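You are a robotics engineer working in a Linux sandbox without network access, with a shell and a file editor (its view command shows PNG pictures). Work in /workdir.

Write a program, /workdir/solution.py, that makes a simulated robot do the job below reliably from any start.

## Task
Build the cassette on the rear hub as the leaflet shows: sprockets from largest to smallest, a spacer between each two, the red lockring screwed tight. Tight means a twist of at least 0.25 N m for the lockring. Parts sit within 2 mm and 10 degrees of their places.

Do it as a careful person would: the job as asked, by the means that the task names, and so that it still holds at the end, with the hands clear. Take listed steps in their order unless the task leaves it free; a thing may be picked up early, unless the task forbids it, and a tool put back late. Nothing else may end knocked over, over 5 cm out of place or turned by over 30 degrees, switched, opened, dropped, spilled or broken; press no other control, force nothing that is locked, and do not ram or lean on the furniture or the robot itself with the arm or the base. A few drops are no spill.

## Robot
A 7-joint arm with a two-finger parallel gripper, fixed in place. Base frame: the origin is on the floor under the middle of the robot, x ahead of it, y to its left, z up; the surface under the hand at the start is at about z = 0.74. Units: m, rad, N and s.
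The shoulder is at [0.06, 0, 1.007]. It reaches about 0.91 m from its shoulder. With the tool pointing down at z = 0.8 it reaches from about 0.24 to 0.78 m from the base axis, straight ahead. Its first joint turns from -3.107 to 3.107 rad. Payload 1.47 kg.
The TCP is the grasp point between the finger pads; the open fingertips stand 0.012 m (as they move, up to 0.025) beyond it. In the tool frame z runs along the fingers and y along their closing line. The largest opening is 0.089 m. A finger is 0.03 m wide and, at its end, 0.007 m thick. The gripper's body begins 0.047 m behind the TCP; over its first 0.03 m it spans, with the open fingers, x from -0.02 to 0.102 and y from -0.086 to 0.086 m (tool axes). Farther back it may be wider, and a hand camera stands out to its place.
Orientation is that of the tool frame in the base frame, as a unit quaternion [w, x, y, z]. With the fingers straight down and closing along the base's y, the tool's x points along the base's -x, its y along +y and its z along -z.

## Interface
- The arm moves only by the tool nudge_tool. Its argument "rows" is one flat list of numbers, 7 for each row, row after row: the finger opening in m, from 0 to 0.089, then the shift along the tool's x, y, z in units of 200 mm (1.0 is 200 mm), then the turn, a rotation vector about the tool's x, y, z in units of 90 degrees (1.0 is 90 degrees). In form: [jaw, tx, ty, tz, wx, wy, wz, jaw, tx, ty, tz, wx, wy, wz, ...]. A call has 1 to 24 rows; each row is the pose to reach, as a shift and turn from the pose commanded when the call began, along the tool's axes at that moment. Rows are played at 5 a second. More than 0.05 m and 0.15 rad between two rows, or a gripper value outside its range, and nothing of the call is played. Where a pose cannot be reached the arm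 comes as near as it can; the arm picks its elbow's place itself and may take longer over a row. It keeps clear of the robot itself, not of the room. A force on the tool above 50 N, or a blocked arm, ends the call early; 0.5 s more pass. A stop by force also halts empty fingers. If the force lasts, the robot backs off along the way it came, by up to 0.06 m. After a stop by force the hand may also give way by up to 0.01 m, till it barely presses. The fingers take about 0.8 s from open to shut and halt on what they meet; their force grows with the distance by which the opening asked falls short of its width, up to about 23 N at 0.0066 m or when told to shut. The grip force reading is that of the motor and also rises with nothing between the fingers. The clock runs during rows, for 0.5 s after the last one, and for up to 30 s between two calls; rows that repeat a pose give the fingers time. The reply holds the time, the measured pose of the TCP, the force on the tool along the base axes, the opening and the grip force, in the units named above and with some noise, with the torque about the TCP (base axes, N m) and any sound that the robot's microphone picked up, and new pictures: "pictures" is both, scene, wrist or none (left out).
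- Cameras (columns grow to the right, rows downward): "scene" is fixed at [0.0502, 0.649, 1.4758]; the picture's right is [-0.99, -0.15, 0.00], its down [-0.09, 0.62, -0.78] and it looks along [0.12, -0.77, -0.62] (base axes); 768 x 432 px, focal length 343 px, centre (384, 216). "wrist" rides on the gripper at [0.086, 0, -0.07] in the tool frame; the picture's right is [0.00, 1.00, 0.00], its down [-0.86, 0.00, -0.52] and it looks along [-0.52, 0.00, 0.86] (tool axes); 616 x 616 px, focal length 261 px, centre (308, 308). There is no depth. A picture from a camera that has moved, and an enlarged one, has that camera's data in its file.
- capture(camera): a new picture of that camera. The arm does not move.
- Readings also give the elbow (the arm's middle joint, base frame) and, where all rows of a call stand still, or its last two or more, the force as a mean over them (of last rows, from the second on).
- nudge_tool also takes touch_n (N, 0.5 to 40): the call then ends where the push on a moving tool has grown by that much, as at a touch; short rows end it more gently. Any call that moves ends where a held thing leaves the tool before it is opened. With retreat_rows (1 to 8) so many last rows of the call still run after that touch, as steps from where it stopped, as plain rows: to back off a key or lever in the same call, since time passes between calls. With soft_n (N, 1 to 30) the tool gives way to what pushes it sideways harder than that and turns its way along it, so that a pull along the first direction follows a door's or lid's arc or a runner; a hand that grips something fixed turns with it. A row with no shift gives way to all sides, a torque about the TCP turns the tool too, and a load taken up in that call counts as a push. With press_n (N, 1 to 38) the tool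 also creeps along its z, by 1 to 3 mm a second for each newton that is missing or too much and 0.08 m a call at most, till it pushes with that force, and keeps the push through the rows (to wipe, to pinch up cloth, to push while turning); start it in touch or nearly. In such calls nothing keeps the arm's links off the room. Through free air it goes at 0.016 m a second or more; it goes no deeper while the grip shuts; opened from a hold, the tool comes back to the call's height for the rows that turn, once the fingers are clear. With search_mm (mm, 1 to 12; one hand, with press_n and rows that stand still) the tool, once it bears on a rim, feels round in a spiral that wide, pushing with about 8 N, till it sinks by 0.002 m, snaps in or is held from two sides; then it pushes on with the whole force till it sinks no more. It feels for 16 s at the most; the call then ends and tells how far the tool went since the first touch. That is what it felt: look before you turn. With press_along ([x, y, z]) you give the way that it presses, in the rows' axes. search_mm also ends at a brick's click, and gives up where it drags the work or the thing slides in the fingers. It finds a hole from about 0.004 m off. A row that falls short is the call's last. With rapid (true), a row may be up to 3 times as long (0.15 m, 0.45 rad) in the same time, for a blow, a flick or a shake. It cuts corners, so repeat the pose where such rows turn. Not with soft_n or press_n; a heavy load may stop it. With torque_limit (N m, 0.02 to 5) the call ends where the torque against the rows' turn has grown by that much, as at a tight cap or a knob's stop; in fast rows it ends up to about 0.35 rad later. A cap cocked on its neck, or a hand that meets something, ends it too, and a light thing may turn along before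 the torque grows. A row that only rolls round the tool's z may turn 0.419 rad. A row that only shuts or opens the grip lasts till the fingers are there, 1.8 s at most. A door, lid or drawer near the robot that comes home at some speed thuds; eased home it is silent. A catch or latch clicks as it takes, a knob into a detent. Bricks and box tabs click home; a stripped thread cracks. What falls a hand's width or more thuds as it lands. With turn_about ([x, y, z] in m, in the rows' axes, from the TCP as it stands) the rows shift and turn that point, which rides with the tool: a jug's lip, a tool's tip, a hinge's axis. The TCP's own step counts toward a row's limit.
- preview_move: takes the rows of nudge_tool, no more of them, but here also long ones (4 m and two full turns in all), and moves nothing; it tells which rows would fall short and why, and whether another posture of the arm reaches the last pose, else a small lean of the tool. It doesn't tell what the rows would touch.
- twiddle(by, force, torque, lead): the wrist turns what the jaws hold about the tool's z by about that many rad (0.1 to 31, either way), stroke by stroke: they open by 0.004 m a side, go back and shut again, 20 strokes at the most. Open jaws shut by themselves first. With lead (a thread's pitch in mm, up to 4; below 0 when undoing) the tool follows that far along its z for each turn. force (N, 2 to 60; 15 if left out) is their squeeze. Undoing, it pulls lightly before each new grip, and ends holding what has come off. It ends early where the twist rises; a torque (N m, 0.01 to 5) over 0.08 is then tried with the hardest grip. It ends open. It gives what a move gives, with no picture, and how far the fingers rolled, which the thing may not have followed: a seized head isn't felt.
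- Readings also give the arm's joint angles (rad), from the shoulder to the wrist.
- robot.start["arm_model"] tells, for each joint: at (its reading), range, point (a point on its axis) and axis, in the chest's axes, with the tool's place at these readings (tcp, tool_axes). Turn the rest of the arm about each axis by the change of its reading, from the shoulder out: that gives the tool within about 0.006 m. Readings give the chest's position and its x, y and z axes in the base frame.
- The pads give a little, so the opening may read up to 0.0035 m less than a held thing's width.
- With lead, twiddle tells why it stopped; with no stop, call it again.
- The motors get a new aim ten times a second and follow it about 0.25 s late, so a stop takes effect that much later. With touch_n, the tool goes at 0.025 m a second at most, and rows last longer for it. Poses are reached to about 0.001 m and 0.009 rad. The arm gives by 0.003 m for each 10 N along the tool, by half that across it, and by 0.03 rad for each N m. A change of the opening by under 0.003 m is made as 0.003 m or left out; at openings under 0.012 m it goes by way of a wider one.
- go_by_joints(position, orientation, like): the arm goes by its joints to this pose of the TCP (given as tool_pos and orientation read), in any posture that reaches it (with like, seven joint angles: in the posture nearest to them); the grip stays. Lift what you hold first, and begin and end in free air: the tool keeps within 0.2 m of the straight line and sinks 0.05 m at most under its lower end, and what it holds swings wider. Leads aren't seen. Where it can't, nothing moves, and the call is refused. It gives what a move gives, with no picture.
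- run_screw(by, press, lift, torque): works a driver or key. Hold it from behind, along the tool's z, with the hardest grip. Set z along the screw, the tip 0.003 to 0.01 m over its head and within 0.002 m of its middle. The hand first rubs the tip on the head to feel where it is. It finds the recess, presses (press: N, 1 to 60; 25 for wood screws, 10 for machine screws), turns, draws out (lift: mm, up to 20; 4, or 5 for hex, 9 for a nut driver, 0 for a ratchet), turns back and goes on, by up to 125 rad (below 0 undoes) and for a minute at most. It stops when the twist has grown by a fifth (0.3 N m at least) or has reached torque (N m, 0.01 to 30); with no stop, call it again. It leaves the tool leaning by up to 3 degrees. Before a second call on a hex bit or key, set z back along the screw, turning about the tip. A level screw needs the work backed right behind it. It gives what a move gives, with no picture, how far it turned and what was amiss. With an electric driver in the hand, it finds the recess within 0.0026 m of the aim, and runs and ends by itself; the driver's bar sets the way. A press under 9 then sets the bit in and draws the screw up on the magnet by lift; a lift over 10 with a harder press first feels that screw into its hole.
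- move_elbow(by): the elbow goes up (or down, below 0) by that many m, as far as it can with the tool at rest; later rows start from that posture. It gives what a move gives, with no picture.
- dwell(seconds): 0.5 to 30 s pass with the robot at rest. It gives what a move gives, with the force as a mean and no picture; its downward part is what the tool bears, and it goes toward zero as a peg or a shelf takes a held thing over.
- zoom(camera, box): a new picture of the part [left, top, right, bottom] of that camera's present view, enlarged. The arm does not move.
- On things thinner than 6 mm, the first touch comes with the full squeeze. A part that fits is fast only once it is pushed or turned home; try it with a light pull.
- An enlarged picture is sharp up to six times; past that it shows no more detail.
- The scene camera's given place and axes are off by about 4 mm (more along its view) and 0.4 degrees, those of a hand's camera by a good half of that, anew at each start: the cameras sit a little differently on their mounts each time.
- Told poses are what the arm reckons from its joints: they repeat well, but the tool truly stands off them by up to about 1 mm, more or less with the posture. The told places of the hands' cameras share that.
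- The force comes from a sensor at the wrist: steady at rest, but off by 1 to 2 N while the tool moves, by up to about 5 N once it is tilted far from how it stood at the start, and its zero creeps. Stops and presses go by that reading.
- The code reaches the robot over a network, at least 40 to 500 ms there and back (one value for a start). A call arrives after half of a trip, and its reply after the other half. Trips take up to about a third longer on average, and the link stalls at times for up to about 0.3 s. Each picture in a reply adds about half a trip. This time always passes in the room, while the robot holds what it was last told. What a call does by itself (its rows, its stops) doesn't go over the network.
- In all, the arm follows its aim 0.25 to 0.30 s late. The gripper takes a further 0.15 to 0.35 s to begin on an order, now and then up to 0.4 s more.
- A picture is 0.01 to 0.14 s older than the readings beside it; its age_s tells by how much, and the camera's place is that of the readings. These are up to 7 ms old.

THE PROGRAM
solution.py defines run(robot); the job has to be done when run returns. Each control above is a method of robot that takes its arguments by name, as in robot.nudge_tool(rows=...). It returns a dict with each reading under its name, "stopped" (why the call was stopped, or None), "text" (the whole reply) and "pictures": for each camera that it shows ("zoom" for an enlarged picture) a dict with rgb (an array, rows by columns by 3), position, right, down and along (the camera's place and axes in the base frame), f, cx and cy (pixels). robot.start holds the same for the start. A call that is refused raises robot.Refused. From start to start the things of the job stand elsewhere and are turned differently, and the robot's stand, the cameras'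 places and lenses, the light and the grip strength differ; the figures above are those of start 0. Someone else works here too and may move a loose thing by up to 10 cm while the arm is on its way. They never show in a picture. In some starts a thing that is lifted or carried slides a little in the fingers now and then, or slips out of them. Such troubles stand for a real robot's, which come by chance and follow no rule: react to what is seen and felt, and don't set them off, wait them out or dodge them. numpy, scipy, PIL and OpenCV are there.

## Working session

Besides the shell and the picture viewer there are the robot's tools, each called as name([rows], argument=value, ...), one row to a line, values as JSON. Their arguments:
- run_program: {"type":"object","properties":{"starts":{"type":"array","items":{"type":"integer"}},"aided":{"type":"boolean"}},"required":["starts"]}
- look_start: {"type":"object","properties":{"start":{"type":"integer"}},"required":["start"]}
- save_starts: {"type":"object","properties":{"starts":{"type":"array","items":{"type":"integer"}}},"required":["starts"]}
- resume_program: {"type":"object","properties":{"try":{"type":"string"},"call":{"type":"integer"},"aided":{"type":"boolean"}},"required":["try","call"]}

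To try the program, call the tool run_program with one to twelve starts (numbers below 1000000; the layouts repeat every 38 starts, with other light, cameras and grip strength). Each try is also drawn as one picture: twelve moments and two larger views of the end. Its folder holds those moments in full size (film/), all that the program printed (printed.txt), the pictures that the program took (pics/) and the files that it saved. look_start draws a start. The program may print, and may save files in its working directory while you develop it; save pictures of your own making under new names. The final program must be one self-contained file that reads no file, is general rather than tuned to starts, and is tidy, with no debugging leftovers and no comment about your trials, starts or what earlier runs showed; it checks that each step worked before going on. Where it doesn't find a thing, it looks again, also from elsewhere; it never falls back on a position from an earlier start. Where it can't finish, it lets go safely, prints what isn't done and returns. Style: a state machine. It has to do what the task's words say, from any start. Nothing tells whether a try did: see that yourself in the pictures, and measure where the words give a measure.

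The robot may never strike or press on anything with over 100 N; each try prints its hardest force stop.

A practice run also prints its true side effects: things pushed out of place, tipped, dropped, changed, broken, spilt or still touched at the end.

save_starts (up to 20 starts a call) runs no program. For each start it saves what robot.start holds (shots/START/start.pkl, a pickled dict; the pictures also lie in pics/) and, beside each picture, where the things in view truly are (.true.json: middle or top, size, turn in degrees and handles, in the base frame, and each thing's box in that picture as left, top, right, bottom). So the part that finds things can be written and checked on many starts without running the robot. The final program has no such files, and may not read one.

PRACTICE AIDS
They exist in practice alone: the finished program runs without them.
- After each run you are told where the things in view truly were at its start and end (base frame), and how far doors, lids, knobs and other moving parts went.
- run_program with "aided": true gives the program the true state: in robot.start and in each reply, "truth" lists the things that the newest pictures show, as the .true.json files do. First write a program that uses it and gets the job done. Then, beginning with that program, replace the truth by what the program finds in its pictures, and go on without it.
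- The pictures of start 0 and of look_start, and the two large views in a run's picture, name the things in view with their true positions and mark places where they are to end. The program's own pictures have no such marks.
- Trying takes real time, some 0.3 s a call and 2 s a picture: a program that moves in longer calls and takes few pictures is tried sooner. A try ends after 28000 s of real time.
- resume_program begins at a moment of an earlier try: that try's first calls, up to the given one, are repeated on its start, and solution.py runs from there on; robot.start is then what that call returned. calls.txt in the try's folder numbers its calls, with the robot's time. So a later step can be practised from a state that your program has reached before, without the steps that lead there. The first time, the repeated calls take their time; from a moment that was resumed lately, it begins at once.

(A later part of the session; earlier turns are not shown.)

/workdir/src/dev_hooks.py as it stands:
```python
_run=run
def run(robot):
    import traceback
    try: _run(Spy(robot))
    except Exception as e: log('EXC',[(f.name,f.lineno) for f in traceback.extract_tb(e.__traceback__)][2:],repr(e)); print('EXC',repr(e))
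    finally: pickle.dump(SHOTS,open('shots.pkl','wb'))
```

```bash
cd /workdir && ls && wc -l src/*.py && cat build.py && cat src/a_head.py src/b_view.py
```

```text
build.py
dev2.py
dev_base.py
exp.py
geo.py
hubfit0.py
hubfit1.py
kin.py
kin_body.py
lib.py
mont.py
pics
rep.py
runs
shots
solution.py
src
start0
t2.py
t3.py
t4.py
t5.py
t6.py
t7.py
t_col.py
v
   98 src/a_head.py
  110 src/b_view.py
   73 src/c1_hub.py
   82 src/c2_parts.py
  220 src/d_arm.py
   26 src/dev.py
    6 src/dev_hooks.py
  355 src/e_job.py
   14 src/z_run.py
  984 total
import sys,glob
# build.py exp  -> src pieces + dev + exp.py ; build.py final -> only src pieces
mode=sys.argv[1] if len(sys.argv)>1 else 'exp'
parts=sorted(p for p in glob.glob('src/*.py') if 'dev' not in p)
if mode=='exp': parts=[p for p in parts if not p.startswith('src/z')]+['src/dev.py',sys.argv[2] if len(sys.argv)>2 else 'exp.py','src/dev_hooks.py']
elif mode=='dev': parts=parts+['src/dev.py','src/dev_hooks.py']
txt=''.join(open(p).read() for p in parts)
if mode=='final': txt=''.join(l for l in txt.splitlines(True) if not l.rstrip().endswith('#dev'))
open('solution.py','w').write(txt.rstrip()+'\n')
compile(txt,'solution.py','exec'); print(mode,len(txt.splitlines()),'lines')
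"""Builds a bicycle cassette on an upright rear hub.

Sprockets are pinched by their faces out of the rack, turned level (number up)
and lowered onto the splines by feel. Spacers and the lockring are taken by
their rims from above. Each part is pressed home and its height is checked
before the next one is fetched. Units: m, rad, N.
"""
import cv2
import numpy as np
from scipy.ndimage import map_coordinates
from scipy.optimize import least_squares, minimize
from scipy.spatial.transform import Rotation

UP = np.array([0.0, 0.0, 1.0])
DEG = np.pi / 180
TABLE_Z = 0.74
TRAVEL_Z = 0.975            # height of the TCP at which the fingers clear everything
EYE_Z = 1.05                # height of the hand camera for close looks

# The hub; heights are counted from the top of its upper flange.
FLANGE_Z = TABLE_Z + 0.112
HOLE_COUNT, HOLE_CIRCLE = 18, 0.025
SPLINE_PITCH, SPLINE_RADIUS, SPLINE_HALF = 40 * DEG, 0.0173, 6.7 * DEG
SEAT, SPLINE_TOP, THREAD_TOP, AXLE_TOP = 0.006, 0.0353, 0.041, 0.053
AXLE_RADIUS, AXLE_LEVEL = 0.005, 0.049

# The parts.
SPROCKET_THICK, SPACER_THICK, LOCKRING_THICK = 0.0018, 0.0036, 0.009
RING_OUTER, SPACER_INNER, LOCKRING_INNER = 0.021, 0.0177, 0.0165
CHAIN_PITCH = 0.0127
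TEETH = (28, 24, 21, 18, 16, 14)
TOOTH_SHARES = np.array([0.075, 0.18, 0.30, 0.40, 0.5])          # of a pitch, from a tooth's middle
TOOTH_RISES = np.array([2.8, 0.0, -2.6, -3.7, -4.0]) / 1000      # over the pitch circle

# The rack: for each sprocket its middle (right, away, up) and its lean.
RACK_SIZE, BOARD_SIZE = (0.25, 0.14), (0.23, 0.14)
RACK_SPIN = 10 * DEG
RACK_SLOTS = {28: (0.0625, 0.049, 0.066, 3), 24: (-0.0625, 0.049, 0.058, 3),
              21: (-0.0625, -0.001, 0.053, 2), 18: (0.0625, 0.0, 0.047, 2),
              16: (0.0625, -0.0485, 0.043, 0), 14: (-0.0625, -0.049, 0.039, 0)}
RAIL_Z = TABLE_Z + 0.017


# ---------------------------------------------------------------- geometry

def unit(v):
    v = np.asarray(v, float)
    return v / np.linalg.norm(v)


def heading(angle):
    return np.array([np.cos(angle), np.sin(angle), 0.0])


def bearing(v):
    return float(np.arctan2(v[1], v[0]))


def turn(rotvec):
    return cv2.Rodrigues(np.asarray(rotvec, float))[0]


def turn_of(matrix):
    return Rotation.from_matrix(matrix).as_rotvec()


def axes(z, x):
    """The frame with this z axis whose x axis is nearest to x."""
    z = unit(z)
    x = unit(x - z * (z @ x))
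    return np.column_stack([x, np.cross(z, x), z])


def at_height(point, z):
    return np.array([point[0], point[1], z])


def wrap(angle, period=2 * np.pi):
    return (angle + period / 2) % period - period / 2


def pitch_radius(teeth):
    return CHAIN_PITCH / (2 * np.sin(np.pi / teeth))


def fingertip(opening):
    """How far the fingertips stand beyond the TCP; they swing on 55 mm links."""
    return np.sqrt(0.055 ** 2 - (opening / 2 - 0.009) ** 2) - 0.030


class Trouble(Exception):
    """A step did not work out."""


class Slipped(Trouble):
    """The part has left the fingers."""


# ---------------------------------------------------------------- pictures

class View:
    """A picture with its camera; mount is a correction (shift, turn) in the camera's axes."""

    def __init__(self, picture, mount=np.zeros(6)):
        self.picture = picture
        self.rgb = picture["rgb"].astype(np.float32)
        self.focal = picture["f"]
        self.centre = np.array([picture["cx"], picture["cy"]])
        self.set_mount(mount)

    def set_mount(self, mount):
        told = np.column_stack([self.picture[k] for k in ("right", "down", "along")])
        self.eye = self.picture["position"] + told @ mount[:3]
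        self.axes = told @ turn(mount[3:])

    def pixel(self, points):
        local = (points - self.eye) @ self.axes
        return self.centre + self.focal * local[..., :2] / np.maximum(local[..., 2:], 1e-3)

    def on_level(self, pixels, z):
        """Where the rays through these pixels meet the height z."""
        rays = np.c_[(pixels - self.centre) / self.focal, np.ones(len(pixels))] @ self.axes.T
        return self.eye + rays * ((z - self.eye[2]) / rays[:, 2:])

    def sample(self, image, points):
        pixels = self.pixel(points) - 0.5
        return map_coordinates(image, [pixels[..., 1], pixels[..., 0]], order=1, mode="nearest")

    def warp(self, points):
        pixels = (self.pixel(points) - 0.5).astype(np.float32)
        return cv2.remap(self.rgb, pixels[..., 0], pixels[..., 1], cv2.INTER_LINEAR)


class Plan:
    """What a view shows of a level plane, as seen from straight above."""

    def __init__(self, view, middle, half, step):
        self.step = step
        line = np.arange(-round(half / step), round(half / step) + 1) * step
        self.points = middle + np.stack(np.broadcast_arrays(line[None], line[:, None], 0.0), -1)
        self.rgb = view.warp(self.points)
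        self.seen = self.rgb.sum(-1) > 0
        red, green, blue = np.log(self.rgb + 6).transpose(2, 0, 1)
        self.light = np.log(self.rgb.mean(-1) + 6)
        self.red = ramp(red - green, 0.55, 0.8)
        self.wood = ramp(red - blue, 0.25, 0.45) * (1 - self.red)
        self.table = ramp(blue - red, 0.03, 0.13)
        self.grey = ramp(-abs(red - blue - 0.1), -0.5, -0.2) * self.seen

    def offsets(self, reach):
        """The x and y of the cells of a kernel of that reach."""
        line = np.arange(-int(reach / self.step) - 1, int(reach / self.step) + 2) * self.step
        return np.meshgrid(line, line)

    def point(self, column, row):
        return self.points[0, 0] + np.array([column, row, 0.0]) * self.step


def ramp(values, low, high):
    return np.clip((values - low) / (high - low), 0, 1).astype(np.float32)


def mean_under(image, kernel):
    kernel = kernel.astype(np.float32)
    return cv2.filter2D(image, -1, kernel / kernel.sum(), borderType=cv2.BORDER_CONSTANT)


def peaks(score, apart, count):
    """The highest separate peaks as (value, column, row)."""
    score, found = score.copy(), []
    for _ in range(count):
        _, value, _, (column, row) = cv2.minMaxLoc(score)
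        found.append((value, column, row))
        cv2.circle(score, (column, row), int(apart), -1e6, -1)
    return found


def find_trays(view, middle, half, size=RACK_SIZE):
    """Wooden rectangles on the table as (middle, direction of the long side), best first."""
    plan = Plan(view, at_height(middle, TABLE_Z + 0.01), half, 0.004)
    x, y = plan.offsets(0.17)
    inside, around = plan.wood - plan.table, plan.table - plan.wood
    yaws = np.arange(0, 180, 3) * DEG
    scores = []
    for yaw in yaws:
        out = np.maximum(abs(x * np.cos(yaw) + y * np.sin(yaw)) - size[0] / 2,
                         abs(y * np.cos(yaw) - x * np.sin(yaw)) - size[1] / 2)
        within, beside = mean_under(inside, out < 0), mean_under(around, (out > 0) & (out < 0.02))
        scores.append(np.where(np.minimum(within, beside + 0.3) > 0.4, within + beside, 0))
    scores = np.array(scores)
    return [(plan.point(column, row), yaws[scores[:, row, column].argmax()])
            for value, column, row in peaks(scores.max(0), 0.14 / plan.step, 2) if value > 0]


def find_red_feet(view, middle, half):
    """Red patches on the table that could be the hub's foot, the likeliest first."""
    plan = Plan(view, at_height(middle, TABLE_Z + 0.01), half, 0.002)
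    radius = np.hypot(*plan.offsets(0.08))
    score = mean_under(plan.red, radius < 0.06) * mean_under(plan.table, abs(radius - 0.07) < 0.01)
    feet = []
    for value, column, row in peaks(score, 0.08 / plan.step, 3):
        near = np.linalg.norm(plan.points - plan.point(column, row), axis=-1) < 0.075
        patch = plan.points[near & (plan.red > 0.5)]
        if value > 0.01 and len(patch):
            feet.append(patch.mean(0))
    return feet
```

```bash
cd /workdir && cat src/e_job.py src/z_run.py
```

```text
# ---------------------------------------------------------------- the job

SPACER, LOCKRING = "spacer", "lockring"
STACK = (28, SPACER, 24, SPACER, 21, SPACER, 18, SPACER, 16, SPACER, 14, LOCKRING)
STACK_RADIUS = 0.06
PINCH_RADIUS = 0.0195       # the fingertips reach this near to a sprocket's middle
FINGER_BULK = 0.0123        # thickness of the finger that lies under a level sprocket
CLEAR_Z = TABLE_Z + 0.135   # fingertips at this height clear the rack's sprockets
RING_JAW, PRESS_JAW = 0.052, 0.038
TIGHT = 0.25


def thickness(part):
    return {SPACER: SPACER_THICK, LOCKRING: LOCKRING_THICK}.get(part, SPROCKET_THICK)


class Cassette:
    """The state machine. Each state is a method that returns the next one."""

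    def __init__(self, robot):
        self.robot, self.arm = robot, Arm(robot)
        self.done = 0
        self.hub = None
        self.top = SEAT         # the stack's height over the flange, as last felt

    @property
    def part(self):
        return STACK[self.done]

    def begin(self):
        trays = find_trays(View(self.robot.start["pictures"]["scene"]), np.array([0.45, 0, 0]), 0.9)
        self.bench = np.mean([middle for middle, _ in trays], 0)
        self.arm.set_jaw(0.024)
        return self.survey

    def survey(self):
        arm = self.arm
        out = arm.outward(self.bench)
        arm.eye_to(at_height(self.bench - 0.08 * out, 1.22), out, 27 * DEG)
        view = arm.look()
        trays = find_trays(view, self.bench, 0.45)
        self.rings = {SPACER: [], LOCKRING: []}
        for middle, yaw in trays:
            close = arm.zoom(middle, 0.32)
            rings = {kind: [ring for _, ring in find_rings(close, middle, 0.14, kind == LOCKRING)]
                     for kind in (SPACER, LOCKRING)}
            yaw = yaw if heading(yaw + np.pi / 2) @ arm.outward(middle) > 0 else yaw + np.pi
            if rings[SPACER] or rings[LOCKRING]:
                self.board, self.rings = (middle, yaw), rings
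            else:
                self.rack, self.rack_seen = (middle, yaw), False
        self.feet = find_red_feet(view, self.bench, 0.35)
        log("survey", self.board, self.rack, len(self.rings[SPACER]), len(self.rings[LOCKRING]))  #dev
        return self.measure_hub if self.hub is None else self.next_part

    def measure_hub(self):
        arm = self.arm
        guess = at_height(self.feet[0], FLANGE_Z)
        out = arm.outward(guess)
        left = np.cross(UP, out)
        arm.eye_to(at_height(guess, EYE_Z + 0.03), out, 12 * DEG)
        view = arm.zoom(guess, 0.13)
        guess, pixels = find_holes(view, guess, 0.035)
        sightings = [(view, pixels)]
        for shift, side, lean in ((-0.07 * out - 0.03 * left, -left, 0), (-0.06 * left, out - left, 15),
                                  (-0.07 * out, out, 20), (0.06 * left, out + left, 15),
                                  (-0.07 * out + 0.03 * left, left, 0)):
            arm.eye_to(at_height(guess + shift, EYE_Z), side, lean * DEG)
            view = arm.zoom(guess + UP * 0.01, 0.085)
            holes = find_holes(view, guess, 0.008)
            if holes:
                sightings.append((view, holes[1]))
        self.hub, hole, arm.mount, error = solve_hub(sightings, guess)
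        self.spline = max((hole, hole + SPLINE_PITCH / 2), key=lambda phase: sum(
            spline_evidence(view, self.hub, phase) for view, _ in sightings))
        self.approach = bearing(out) + 50 * DEG
        self.hub_tool = axes(-UP, heading(self.approach - np.pi / 2))
        log("hub", self.hub, self.spline / DEG, arm.mount, error, len(sightings))  #dev
        return self.next_part

    def next_part(self):
        if self.done == len(STACK):
            return None
        log("== part", self.part)  #dev
        if self.part in (SPACER, LOCKRING):
            return self.find_ring
        return self.find_sprocket if self.rack_seen else self.view_rack

    # ------------------------------------------------------------ fetching a sprocket

    def view_rack(self):
        arm, (rack, _) = self.arm, self.rack
        out = arm.outward(rack)
        arm.eye_to(at_height(rack, EYE_Z + 0.08), out, 21 * DEG)
        middle, yaw = min(find_trays(arm.look(), rack, 0.25), key=lambda t: np.linalg.norm(t[0] - rack))
        self.rack = middle, yaw if heading(yaw + np.pi / 2) @ out > 0 else yaw + np.pi
        self.rack_seen = True
        log("rack", self.rack)  #dev
        return self.find_sprocket

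    def find_sprocket(self):
        arm, (rack, yaw) = self.arm, self.rack
        across, away, up, lean = RACK_SLOTS[self.part]
        right, back = heading(yaw), heading(yaw + np.pi / 2)
        guess = at_height(rack + across * right + away * back, TABLE_Z + up)
        arm.eye_to(at_height(guess - 0.15 * back, EYE_Z), -right)
        view = arm.zoom(guess, 2 * pitch_radius(self.part) + 0.045)
        middle, yaw, lean, spin, clear = fit_sprocket(view, self.part, guess, yaw, lean * DEG, 0.016)
        log("sprocket", middle, np.array([yaw, lean, spin]) / DEG, clear)  #dev
        if clear < 0.25:
            self.rack_seen = False
            raise Trouble("the sprocket is not in its slot")
        self.rack = (middle - across * heading(yaw) - away * heading(yaw + np.pi / 2), yaw)
        self.found = middle, yaw, lean, spin
        return self.pick_sprocket

    def pick_sprocket(self):
        arm, (middle, yaw, lean, spin) = self.arm, self.found
        right, up, face = upright(yaw, lean).T
        reach = PINCH_RADIUS + fingertip(SPROCKET_THICK)
        depth = pitch_radius(self.part) + 0.012 - PINCH_RADIUS
        for slant in sorted(np.arange(-30, 31, 3) * DEG, key=abs):
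            tool = turn(face * slant) @ axes(-up, -right)
            pinch = middle - tool[:, 2] * reach
            ready = pinch - tool[:, 2] * depth
            if arm.reaches(pinch, tool) and arm.reaches(ready, tool):
                break
        else:
            raise Trouble("a sprocket is out of reach")
        arm.jaw = 0.024
        arm.hover(ready, tool)
        arm.go(at_height(ready, max(ready[2], CLEAR_Z + 0.025)), tool)
        if arm.feel(ready, 3.0, 0.005) or arm.feel(pinch, 3.0, 0.003):
            raise Trouble("the fingers met something")
        arm.grasp(SPROCKET_THICK)
        log("pinched", arm.reply["grip_force"], "slant", slant / DEG, hand_clearance(pinch, tool, 0.024, self.hub))  #dev
        self.grip = tool.T @ (middle - pinch), tool.T @ upright(yaw, lean, spin)
        arm.go(pinch + up * 0.025, step=0.005)
        arm.rise(1.03)
        return self.carry_sprocket

    # ------------------------------------------------------------ fetching a ring

    def find_ring(self):
        arm, (_, yaw) = self.arm, self.board
        if not self.rings[self.part]:
            raise Trouble("no ring is known")
        guess = min(self.rings[self.part], key=lambda ring: np.linalg.norm(ring - self.hub))
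        arm.eye_to(at_height(guess, EYE_Z), heading(yaw))
        rings = find_rings(arm.zoom(guess, 0.1), guess, 0.04, self.part == LOCKRING, step=0.00025)
        if not rings:
            self.rings[self.part] = [ring for ring in self.rings[self.part] if ring is not guess]
            raise Trouble("the ring is gone")
        log("ring", rings[0], rings[0][1] - guess)  #dev
        self.found = guess[:] = rings[0][1]
        return self.pick_ring

    def ring_grips(self, ring):
        """Poses for taking a ring by its rim, the deepest and most upright first. The fingertips
        go below the ring where they stand beside the rails."""
        rails = self.board[1]
        grips = []
        for swing in np.r_[0, 8, -8, np.arange(30, 345, 30)] * DEG:
            for lean in np.array([0, 6, -6, 12, -12, 18, -18, 24, -24]) * DEG:
                flat = axes(-UP, heading(rails + swing))
                depth = 0.004 if abs(np.sin(swing)) < 0.2 else -0.0005
                depth = min(depth, 0.007 - thickness(self.part) + SPACER_THICK) - 0.015 * abs(np.sin(lean))
                tool = flat @ turn([0, lean, 0])
                position = ring - UP * depth - tool[:, 2] * fingertip(2 * RING_OUTER)
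                if depth + thickness(self.part) > 0.001:
                    grips.append((abs(lean) * 0.02 + abs(wrap(swing)) * 0.0002 - depth, position, tool))
        return [grip[1:] for grip in sorted(grips, key=lambda grip: grip[0])]

    def pick_ring(self):
        arm, ring = self.arm, self.found
        for pinch, tool in self.ring_grips(ring):
            if (hand_clearance(pinch, tool, RING_JAW, self.hub) > STACK_RADIUS + 0.004
                    and arm.reaches(pinch, tool) and arm.reaches(pinch + UP * 0.025, tool)):
                break
        else:
            raise Trouble("a ring is out of reach")
        log("ring grip", pinch - ring, tool[:, 2], wrap(bearing(tool[:, 0]) - self.board[1]) / DEG, hand_clearance(pinch, tool, RING_JAW, self.hub))  #dev
        arm.jaw = RING_JAW
        arm.hover(pinch, tool)
        ready = pinch + UP * 0.025
        near = at_height(pinch, CLEAR_Z)
        arm.go(near, arm.leaned(near, tool))
        if not arm.move(ready, tool, 0.005, touch_n=3.0) or arm.feel(pinch, 3.0, 0.003):
            raise Trouble("the fingers met something")
        arm.grasp(2 * RING_OUTER)
        self.grip = tool.T @ (ring - pinch), tool.T @ axes(-UP, tool[:, 0])
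        arm.go(ready, step=0.005)
        arm.rise(TRAVEL_Z)
        return self.fit_ring

    # ------------------------------------------------------------ at the hub

    def over_hub(self, height):
        """The pose of the tool that holds the part on the hub's axis, this high over the flange."""
        tool = self.frame @ self.grip[1].T
        return self.hub + UP * height - tool @ self.grip[0], tool

    def held_point(self):
        return self.arm.position + self.arm.axes @ self.grip[0] - self.hub

    def shift_grip(self, shift):
        """Notes that the held part lies off by this much from where it was thought to be."""
        self.grip = self.grip[0] + self.arm.aim_axes.T @ shift, self.grip[1]

    def lower_to(self, height, push):
        """Lowers the held part along the hub. Tells the height of a touch, or None."""
        return self.held_point()[2] if self.arm.feel(self.over_hub(height)[0], push) else None

    def centre_on_axle(self, level, bore, angles):
        """Touches the axle with the held part's bore in three directions and corrects the grip."""
        arm = self.arm
        for _ in range(3):
            touches = []
            for angle in angles:
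                arm.go(*self.over_hub(level), step=0.005)
                if not arm.feel(arm.aim + 0.026 * heading(angle), 1.5, 0.0012):
                    raise Trouble("the axle was not felt")
                touches.append(self.held_point()[:2])
            fit = least_squares(lambda v: np.r_[np.linalg.norm(touches - v[:2], axis=1) - v[2],
                                                0.5 * (v[2] - bore + AXLE_RADIUS)],
                                np.r_[0.0, 0.0, bore], x_scale=0.001)
            self.shift_grip(-np.r_[fit.x[:2], 0.0])
            log("felt", np.round(-arm.aim_axes.T @ np.r_[fit.x[:2], 0.0] * 1000, 1), fit.x[2], abs(fit.fun).max())  #dev
            arm.go(*self.over_hub(level), step=0.005)
            if np.linalg.norm(fit.x[:2]) < 0.005 and abs(fit.fun).max() < 0.0006:
                return
        raise Trouble("the axle was not felt clearly")

    def carry_sprocket(self):
        arm = self.arm
        spins = self.spline + SPLINE_PITCH * (np.arange(9) + 0.5)
        self.frame = max((turn(UP * spin) for spin in spins),
                         key=lambda frame: (frame @ self.grip[1].T)[:, 2] @ heading(self.approach))
        arm.travel(*self.over_hub(1.03 - self.hub[2]))
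        for _ in range(3):
            arm.go(*self.over_hub(AXLE_TOP + 0.008))
            if self.lower_to(AXLE_LEVEL, 2.0) is None:
                return self.fit_sprocket
            log("on the axle")  #dev
            arm.go(*self.over_hub(AXLE_TOP + 0.008))
            self.shift_grip(0.013 * arm.aim_axes[:, 2])
        raise Trouble("the bore does not find the axle")

    def fit_sprocket(self):
        arm = self.arm
        release = max(0.026, self.top - SPACER_THICK + FINGER_BULK + 0.0018)
        for _ in range(3):
            back = bearing(-arm.aim_axes[:, 2])
            self.centre_on_axle(AXLE_LEVEL, 0.0169, back + np.array([-80, 0, 80]) * DEG)
            touch = self.lower_to(release, 4.0)
            log("lowered", touch, release)  #dev
            if touch is None or touch < max(THREAD_TOP - 0.001, release + 0.001):
                break
        arm.jaw, arm.holding = 0.010, None
        arm.move(arm.aim + UP * 0.003, rest=True)
        arm.go(arm.aim - arm.aim_axes[:, 2] * 0.05, step=0.008)
        arm.go(at_height(arm.aim, 1.0))
        arm.hover(self.hub, self.hub_tool)
        return self.press_home

    def fit_ring(self):
        arm = self.arm
        self.frame = self.hub_tool
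        if abs(self.grip[1][2, 0]) > 0.01:
            self.frame = axes(-UP, arm.outward(self.hub))
        level = AXLE_LEVEL - 0.0015
        arm.hover(*self.over_hub(level))
        arm.go(*self.over_hub(AXLE_TOP + 0.012))
        if self.lower_to(level, 2.0) is not None:
            raise Trouble("the ring does not find the axle")
        bore = LOCKRING_INNER if self.part == LOCKRING else SPACER_INNER
        for _ in range(3):
            self.centre_on_axle(level, bore, self.approach + np.array([0, 120, 240]) * DEG)
            touch = self.lower_to(self.top, 2.5)
            log("lowered", touch, self.top)  #dev
            if touch is None or touch < THREAD_TOP - 0.0015:
                break
        arm.set_jaw(RING_JAW)
        arm.rise(self.hub[2] + AXLE_TOP + 0.027)
        self.rings[self.part] = [ring for ring in self.rings[self.part]
                                 if np.linalg.norm(ring - self.found) > 0.01]
        return self.screw_lockring if self.part == LOCKRING else self.press_home

    def feel_top(self):
        """Sets both fingertips on the stack, beside the splines, and tells its height."""
        arm = self.arm
        arm.jaw = PRESS_JAW
        tips = self.hub + UP * fingertip(PRESS_JAW)
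        arm.go(tips + UP * AXLE_TOP, self.hub_tool)
        arm.feel(tips + UP * (self.top - 0.005), 4.0, 0.0012)
        return arm.position[2] - tips[2]

    def press_home(self):
        arm = self.arm
        for attempt in range(1):
            top = self.feel_top()
            gap = top - self.top - thickness(self.part)
            log("pressed", gap, top)  #dev
            if abs(gap) < (0.001 if self.done else 0.0016):
                break
        else:
            snap(arm, self.hub + UP * 0.02, "not home")  #dev
            raise SystemError("not home")
        arm.rise(TRAVEL_Z)
        self.top, self.done = top, self.done + 1
        return self.next_part

    def take_lockring(self):
        """Sets the open fingers round the lockring, just over the smallest sprocket."""
        self.arm.jaw = RING_JAW
        self.arm.go(self.hub + UP * (self.top + 0.0045 + fingertip(2 * RING_OUTER)), self.hub_tool, 0.01)

    def screw_lockring(self):
        arm = self.arm
        self.take_lockring()
        arm.read(self.robot.twiddle(by=24, force=20, torque=0.45, lead=1.0))
        log("twiddle", arm.reply["stopped"], arm.reply["fingers rolled"], arm.position - self.hub)  #dev
        arm.resync(0, 0)
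        return self.prove_lockring

    def prove_lockring(self):
        """Turns the ring on until the fingers ride over its flats, and reads the twist."""
        arm = self.arm
        arm.set_jaw(RING_JAW)
        self.take_lockring()
        zero, twists = arm.rest()[1][2], []
        arm.grasp(2 * RING_OUTER)
        for _ in range(20):
            arm.move(arm.aim, arm.aim_axes @ turn(UP * 0.035), rest=True)
            twists.append(arm.torque[2] - zero)
        log("twists", np.round(twists, 2), arm.reply["grip_force"])  #dev
        arm.set_jaw(RING_JAW)
        if sorted(twists)[-2] < TIGHT + 0.02:
            raise SystemError("not tight")
        arm.rise(self.hub[2] + AXLE_TOP + 0.027)
        top = self.feel_top()
        log("lockring top", top - self.top)  #dev
        arm.rise(TRAVEL_Z)
        self.done += 1
        return self.next_part

    def recover(self):
        arm = self.arm
        if arm.holding:
            raise SystemError("trouble with a part in hand")
        arm.set_jaw(0.024 if self.part in TEETH else RING_JAW)
        arm.rise(TRAVEL_Z)
        return self.next_part


def run(robot):
    job = Cassette(robot)
    state, setbacks = job.begin, 0
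    while state:
        try:
            state = state()
        except Trouble as trouble:
            log("TROUBLE", state.__name__, trouble, job.arm.position, job.arm.reply["t"])  #dev
            setbacks += 1
            if setbacks > 6:
                raise
            state = job.recover
```

```bash
cd /workdir && cat src/d_arm.py src/dev.py src/dev_hooks.py
```

```text
# ---------------------------------------------------------------- the arm

CAMERA_AT = np.array([0.086, 0.0, -0.07])
CAMERA_AXES = np.column_stack([[0, 1, 0], unit([-0.855, 0, -0.519]), unit([-0.519, 0, 0.855])])


class Linkage:
    """The arm's kinematics, kept to postures with the elbow on top."""

    def __init__(self, start):
        model = start["arm_model"]
        origin, chest = np.array(start["chest position"]), np.array(start["chest axes"]).T
        self.readings = np.array(model["at"])
        self.limits = np.array(model["range"])
        self.points = origin + np.array(model["point"]) @ chest.T
        self.directions = np.array([unit(chest @ a) for a in model["axis"]])
        self.tcp = origin + chest @ model["tcp"]
        self.tool = chest @ np.array(model["tool_axes"]).T
        self.shoulder = self.points[0]

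    def forward(self, joints):
        rotation, shift, points, directions = np.eye(3), np.zeros(3), [], []
        for point, direction, angle in zip(self.points, self.directions, joints - self.readings):
            points.append(rotation @ point + shift)
            directions.append(rotation @ direction)
            step = turn(direction * angle)
            shift = shift + rotation @ (point - step @ point)
            rotation = rotation @ step
        return rotation @ self.tcp + shift, rotation @ self.tool, np.array(points), np.array(directions)

    def posture(self, position, tool):
        """Joint angles for this pose, well inside their limits, or None."""
        wrist = position - 0.25 * tool[:, 2] - self.shoulder
        swing = tool[:, 2] @ np.cross(UP, unit(at_height(wrist, 0)))
        joints = np.array([bearing(wrist), 0.5, 0.0, 1.5, 2.0 * swing, 1.2, 0.0])
        joints[6] = turn_of(self.forward(joints)[1].T @ tool)[2]
        free = np.array([1, 1, 0, 1, 1, 1, 1])
        for _ in range(40):
            tcp, frame, points, directions = self.forward(joints)
            error = np.r_[position - tcp, 0.3 * turn_of(tool @ frame.T)]
            if np.linalg.norm(error) < 2e-4:
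                joints[6] = wrap(joints[6])
                inside = np.minimum(joints - self.limits[:, 0], self.limits[:, 1] - joints).min()
                return joints if inside > 0.25 and joints[3] > 0.62 and joints[5] > 0.3 else None
            jacobian = np.vstack([np.cross(directions, tcp - points).T, 0.3 * directions.T]) * free
            step = jacobian.T @ np.linalg.solve(jacobian @ jacobian.T + 1e-4 * np.eye(6), error)
            joints = joints + step * min(1.0, 0.4 / abs(step).max())
        return None


def hand_clearance(position, tool, opening, point):
    """How far the upright line through point passes from the downward hand and its camera."""
    gaps = []
    for behind, low, high, half in ((0.04, -0.025, 0.025, opening / 2 + 0.038),
                                    (0.07, 0.0, 0.105, 0.045), (0.09, -0.042, 0.042, 0.052)):
        x, y, _ = (point - position + behind * tool[:, 2]) @ axes(-UP, tool[:, 0])
        gaps.append(np.hypot(max(low - x, x - high, 0.0), max(abs(y) - half, 0.0)))
    return min(gaps)


class Arm:
    """Moves and readings in the base frame. aim and aim_axes are the commanded pose."""

    def __init__(self, robot):
        self.robot = robot
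        self.linkage = Linkage(robot.start)
        self.mount = np.zeros(6)
        self.holding = None
        self.read(robot.start)
        self.jaw = min(self.width, 0.089)
        self.aim, self.aim_axes = self.position, self.axes

    def read(self, reply):
        w, x, y, z = reply["orientation"]
        self.position = np.array(reply["tool_pos"])
        self.axes = Rotation.from_quat([x, y, z, w]).as_matrix()
        self.force = np.array(reply.get("mean force", reply["wrist_force"]))
        self.torque = np.array(reply["wrist_torque"])
        self.width = reply["gripper_width"]
        self.joints = np.array(reply["joint angles"])
        self.reply = reply
        if self.holding and (self.width < 0.4 * self.holding or "left the tool" in str(reply["stopped"])):
            self.holding = None
            self.aim, self.aim_axes = self.position, self.axes
            raise Slipped("the part slipped out of the fingers")

    def outward(self, point):
        return unit(at_height(point - self.linkage.shoulder, 0))

    def move(self, position, tool=None, step=0.04, turn_step=0.12, rest=False, **options):
        """Goes along a straight line. Tells whether the tool got to its end."""
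        tool = self.aim_axes if tool is None else tool
        while True:
            start, frame = self.aim, self.aim_axes
            shift, twist = frame.T @ (position - start), turn_of(frame.T @ tool)
            count = max(1, int(np.ceil(max(np.linalg.norm(shift) / step,
                                           np.linalg.norm(twist) / turn_step))))
            shares = np.arange(1, min(count, 22) + 1) / count
            shares = np.r_[shares, [1.0, 1.0]] if rest and count <= 22 else shares
            rows = [float(v) for s in shares
                    for v in (self.jaw, *(s * shift / 0.2), *(s * twist / (np.pi / 2)))]
            self.read(self.robot.nudge_tool(rows=rows, **options))
            self.aim = start + frame @ shift * shares[-1]
            self.aim_axes = frame @ turn(twist * shares[-1])
            if self.reply["stopped"] or self.astray(0.008, 0.06):
                way = np.r_[shift, 0.05 * twist]
                gone = np.r_[frame.T @ (self.position - start), 0.05 * turn_of(frame.T @ self.axes)]
                share = np.clip(gone @ way / (way @ way + 1e-12), 0, 1)
                self.aim, self.aim_axes = start + frame @ shift * share, frame @ turn(twist * share)
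                self.resync(0.004, 0.03)
                return False
            if count <= 22:
                return True

    def astray(self, distance, angle):
        return (np.linalg.norm(self.position - self.aim) > distance
                or np.linalg.norm(turn_of(self.axes.T @ self.aim_axes)) > angle)

    def resync(self, distance=0.0008, angle=0.012):
        """Takes the measured pose for the commanded one if the two have drifted apart."""
        if self.astray(distance, angle):
            self.aim, self.aim_axes = self.position, self.axes

    def go(self, position, tool=None, step=0.04):
        """A straight move through free air that has to get there."""
        if not self.move(position, tool, step, rest=True):
            raise Trouble("the arm was stopped on its way")
        self.resync()

    def feel(self, position, push=2.0, step=0.001):
        """A slow straight move that ends at a touch. Tells whether there was one."""
        return not self.move(position, step=step, touch_n=push)

    def rest(self):
        """The steady force and torque on the tool."""
        self.read(self.robot.dwell(seconds=0.6))
        return self.force, self.torque

    def set_jaw(self, opening):
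        self.jaw, self.holding = opening, None
        self.move(self.aim, rest=True)

    def grasp(self, width):
        """Shuts the fingers on a part of that width."""
        self.set_jaw(0.0)
        if not max(0.4 * width, width - 0.004) < self.width < width + 0.002:
            raise Trouble("the fingers did not close on the part")
        self.holding = width

    def reaches(self, position, tool):
        return self.linkage.posture(position, tool) is not None

    def leaned(self, position, tool):
        """The tool's axes, leaned back towards the shoulder as far as this position needs it."""
        across = np.cross(self.outward(position), UP)
        tools = (turn(across * angle) @ tool for angle in np.arange(0, 45, 3) * DEG)
        return next((leaned for leaned in tools if self.reaches(position, leaned)), tool)

    def rise(self, z):
        """Straight up to that height."""
        above = at_height(self.aim, z)
        if z > self.aim[2]:
            self.go(above, self.leaned(above, self.aim_axes), step=0.025)

    def hover(self, position, tool):
        """Goes to the travelling height above this pose."""
        above = at_height(position, TRAVEL_Z)
        self.travel(above, self.leaned(above, tool))

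    def travel(self, position, tool, halves=True):
        """Goes through free air into the standard posture for this pose."""
        joints = self.linkage.posture(position, tool)
        if joints is None:
            return self.go(position, tool)
        x, y, z, w = Rotation.from_matrix(tool).as_quat()
        try:
            self.read(self.robot.go_by_joints(position=position.tolist(), like=joints.tolist(),
                                              orientation=[float(v) for v in (w, x, y, z)]))
        except self.robot.Refused:
            if not halves:
                return self.go(position, tool)
            half, half_tool = self.linkage.forward((self.joints + joints) / 2)[:2]
            half[2] = max(half[2], min(position[2], self.position[2]))
            self.travel(half, half_tool, False)
            return self.travel(position, tool, False)
        self.aim, self.aim_axes = position, tool
        if self.reply["stopped"] or np.linalg.norm(self.position - position) > 0.008:
            self.aim, self.aim_axes = self.position, self.axes
            raise Trouble("the arm was stopped on its way")

    def hand_down(self, point, side, lean=0.0, offset=np.zeros(3)):
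        """The pose with the fingers down, the camera towards side and the tool's point offset
        at point. The hand leans back towards the shoulder by lean, or more if reach needs it."""
        across = np.cross(self.outward(point), UP)
        for angle in np.arange(lean, 50 * DEG, 3 * DEG):
            tool = turn(across * angle) @ axes(-UP, side)
            position = point - tool @ offset
            if self.reaches(position, tool):
                return position, tool
        raise Trouble("a place is out of reach")

    def eye_to(self, eye, side, lean=0.0):
        position, tool = self.hand_down(eye, side, lean, CAMERA_AT)
        self.travel(position + UP * max(0.0, TRAVEL_Z - 0.02 - position[2]), tool)

    def look(self):
        return View(self.robot.capture(camera="wrist")["pictures"]["wrist"], self.mount)

    def zoom(self, point, size):
        """An enlarged picture of the square of that size around the point."""
        camera = self.robot.start["pictures"]["wrist"]
        width, focal = camera["rgb"].shape[1], camera["f"]
        local = CAMERA_AXES.T @ (self.axes.T @ (point - self.position) - CAMERA_AT)
        stretch = np.linalg.norm(local) / local[2]
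        half = np.clip(focal * stretch * size / local[2] / 2, width / 12, width / 2)
        middle = np.clip(width / 2 + focal * local[:2] / local[2], half, width - half)
        box = np.r_[middle - half, middle + half].tolist()
        return View(self.robot.zoom(camera="wrist", box=box)["pictures"]["zoom"], self.mount)




import pickle
np.set_printoptions(precision=4,suppress=True,linewidth=170)
SHOTS=[]; LOG=open('log.txt','w'); CALLS=[0]; SNAP=True
def log(*a): print('[%d]'%CALLS[0],*[round(float(x),4) if isinstance(x,float) else x for x in a],file=LOG,flush=True)
def keep(v,tag,**kw):
    SHOTS.append(dict(tag=tag,pic=dict(v.picture),**kw)); return v
def snap(arm,point,tag):
    if SNAP: keep(arm.zoom(point,0.14),tag); log('snap',tag)
class Spy:
    """dev"""
    def __init__(s,r): s.r=r; s.start=r.start; s.Refused=r.Refused; s.f=open('trace.txt','w')
    def __getattr__(s,n):
        def call(**kw):
            CALLS[0]+=1
            try: r=getattr(s.r,n)(**kw)
            except Exception as e: print(CALLS[0],n,'REFUSED',e,file=s.f,flush=True); raise
            rows=kw.get('rows'); o={k:v for k,v in kw.items() if k not in('rows','like','orientation','position','box')}
            print(CALLS[0],n,o,(len(rows)//7,np.round(np.array(rows[-7:])*[1e3,200,200,200,90,90,90],1).tolist()) if rows else '','->',r.get('t'),r.get('tool_pos'),'F',r.get('mean force',r.get('wrist_force')),'T',r.get('wrist_torque'),'w',r.get('gripper_width'),'J',r.get('joint angles') if n=='go_by_joints' else '',r.get('stopped') or '',file=s.f,flush=True)
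            for k,p in r.get('pictures',{}).items(): SHOTS.append(dict(tag=n,call=CALLS[0],pic=dict(p)))
            return r
        return call
def truth(robot,name=''):
    r=robot.capture(camera='wrist'); T=r.get('truth',[])
    return [(t['name'][:12],t['centre'],t['yaw'],t['tilt']) for t in T if name in t['name']]
_run=run
def run(robot):
    import traceback
    try: _run(Spy(robot))
    except Exception as e: log('EXC',[(f.name,f.lineno) for f in traceback.extract_tb(e.__traceback__)][2:],repr(e)); print('EXC',repr(e))
    finally: pickle.dump(SHOTS,open('shots.pkl','wb'))
```

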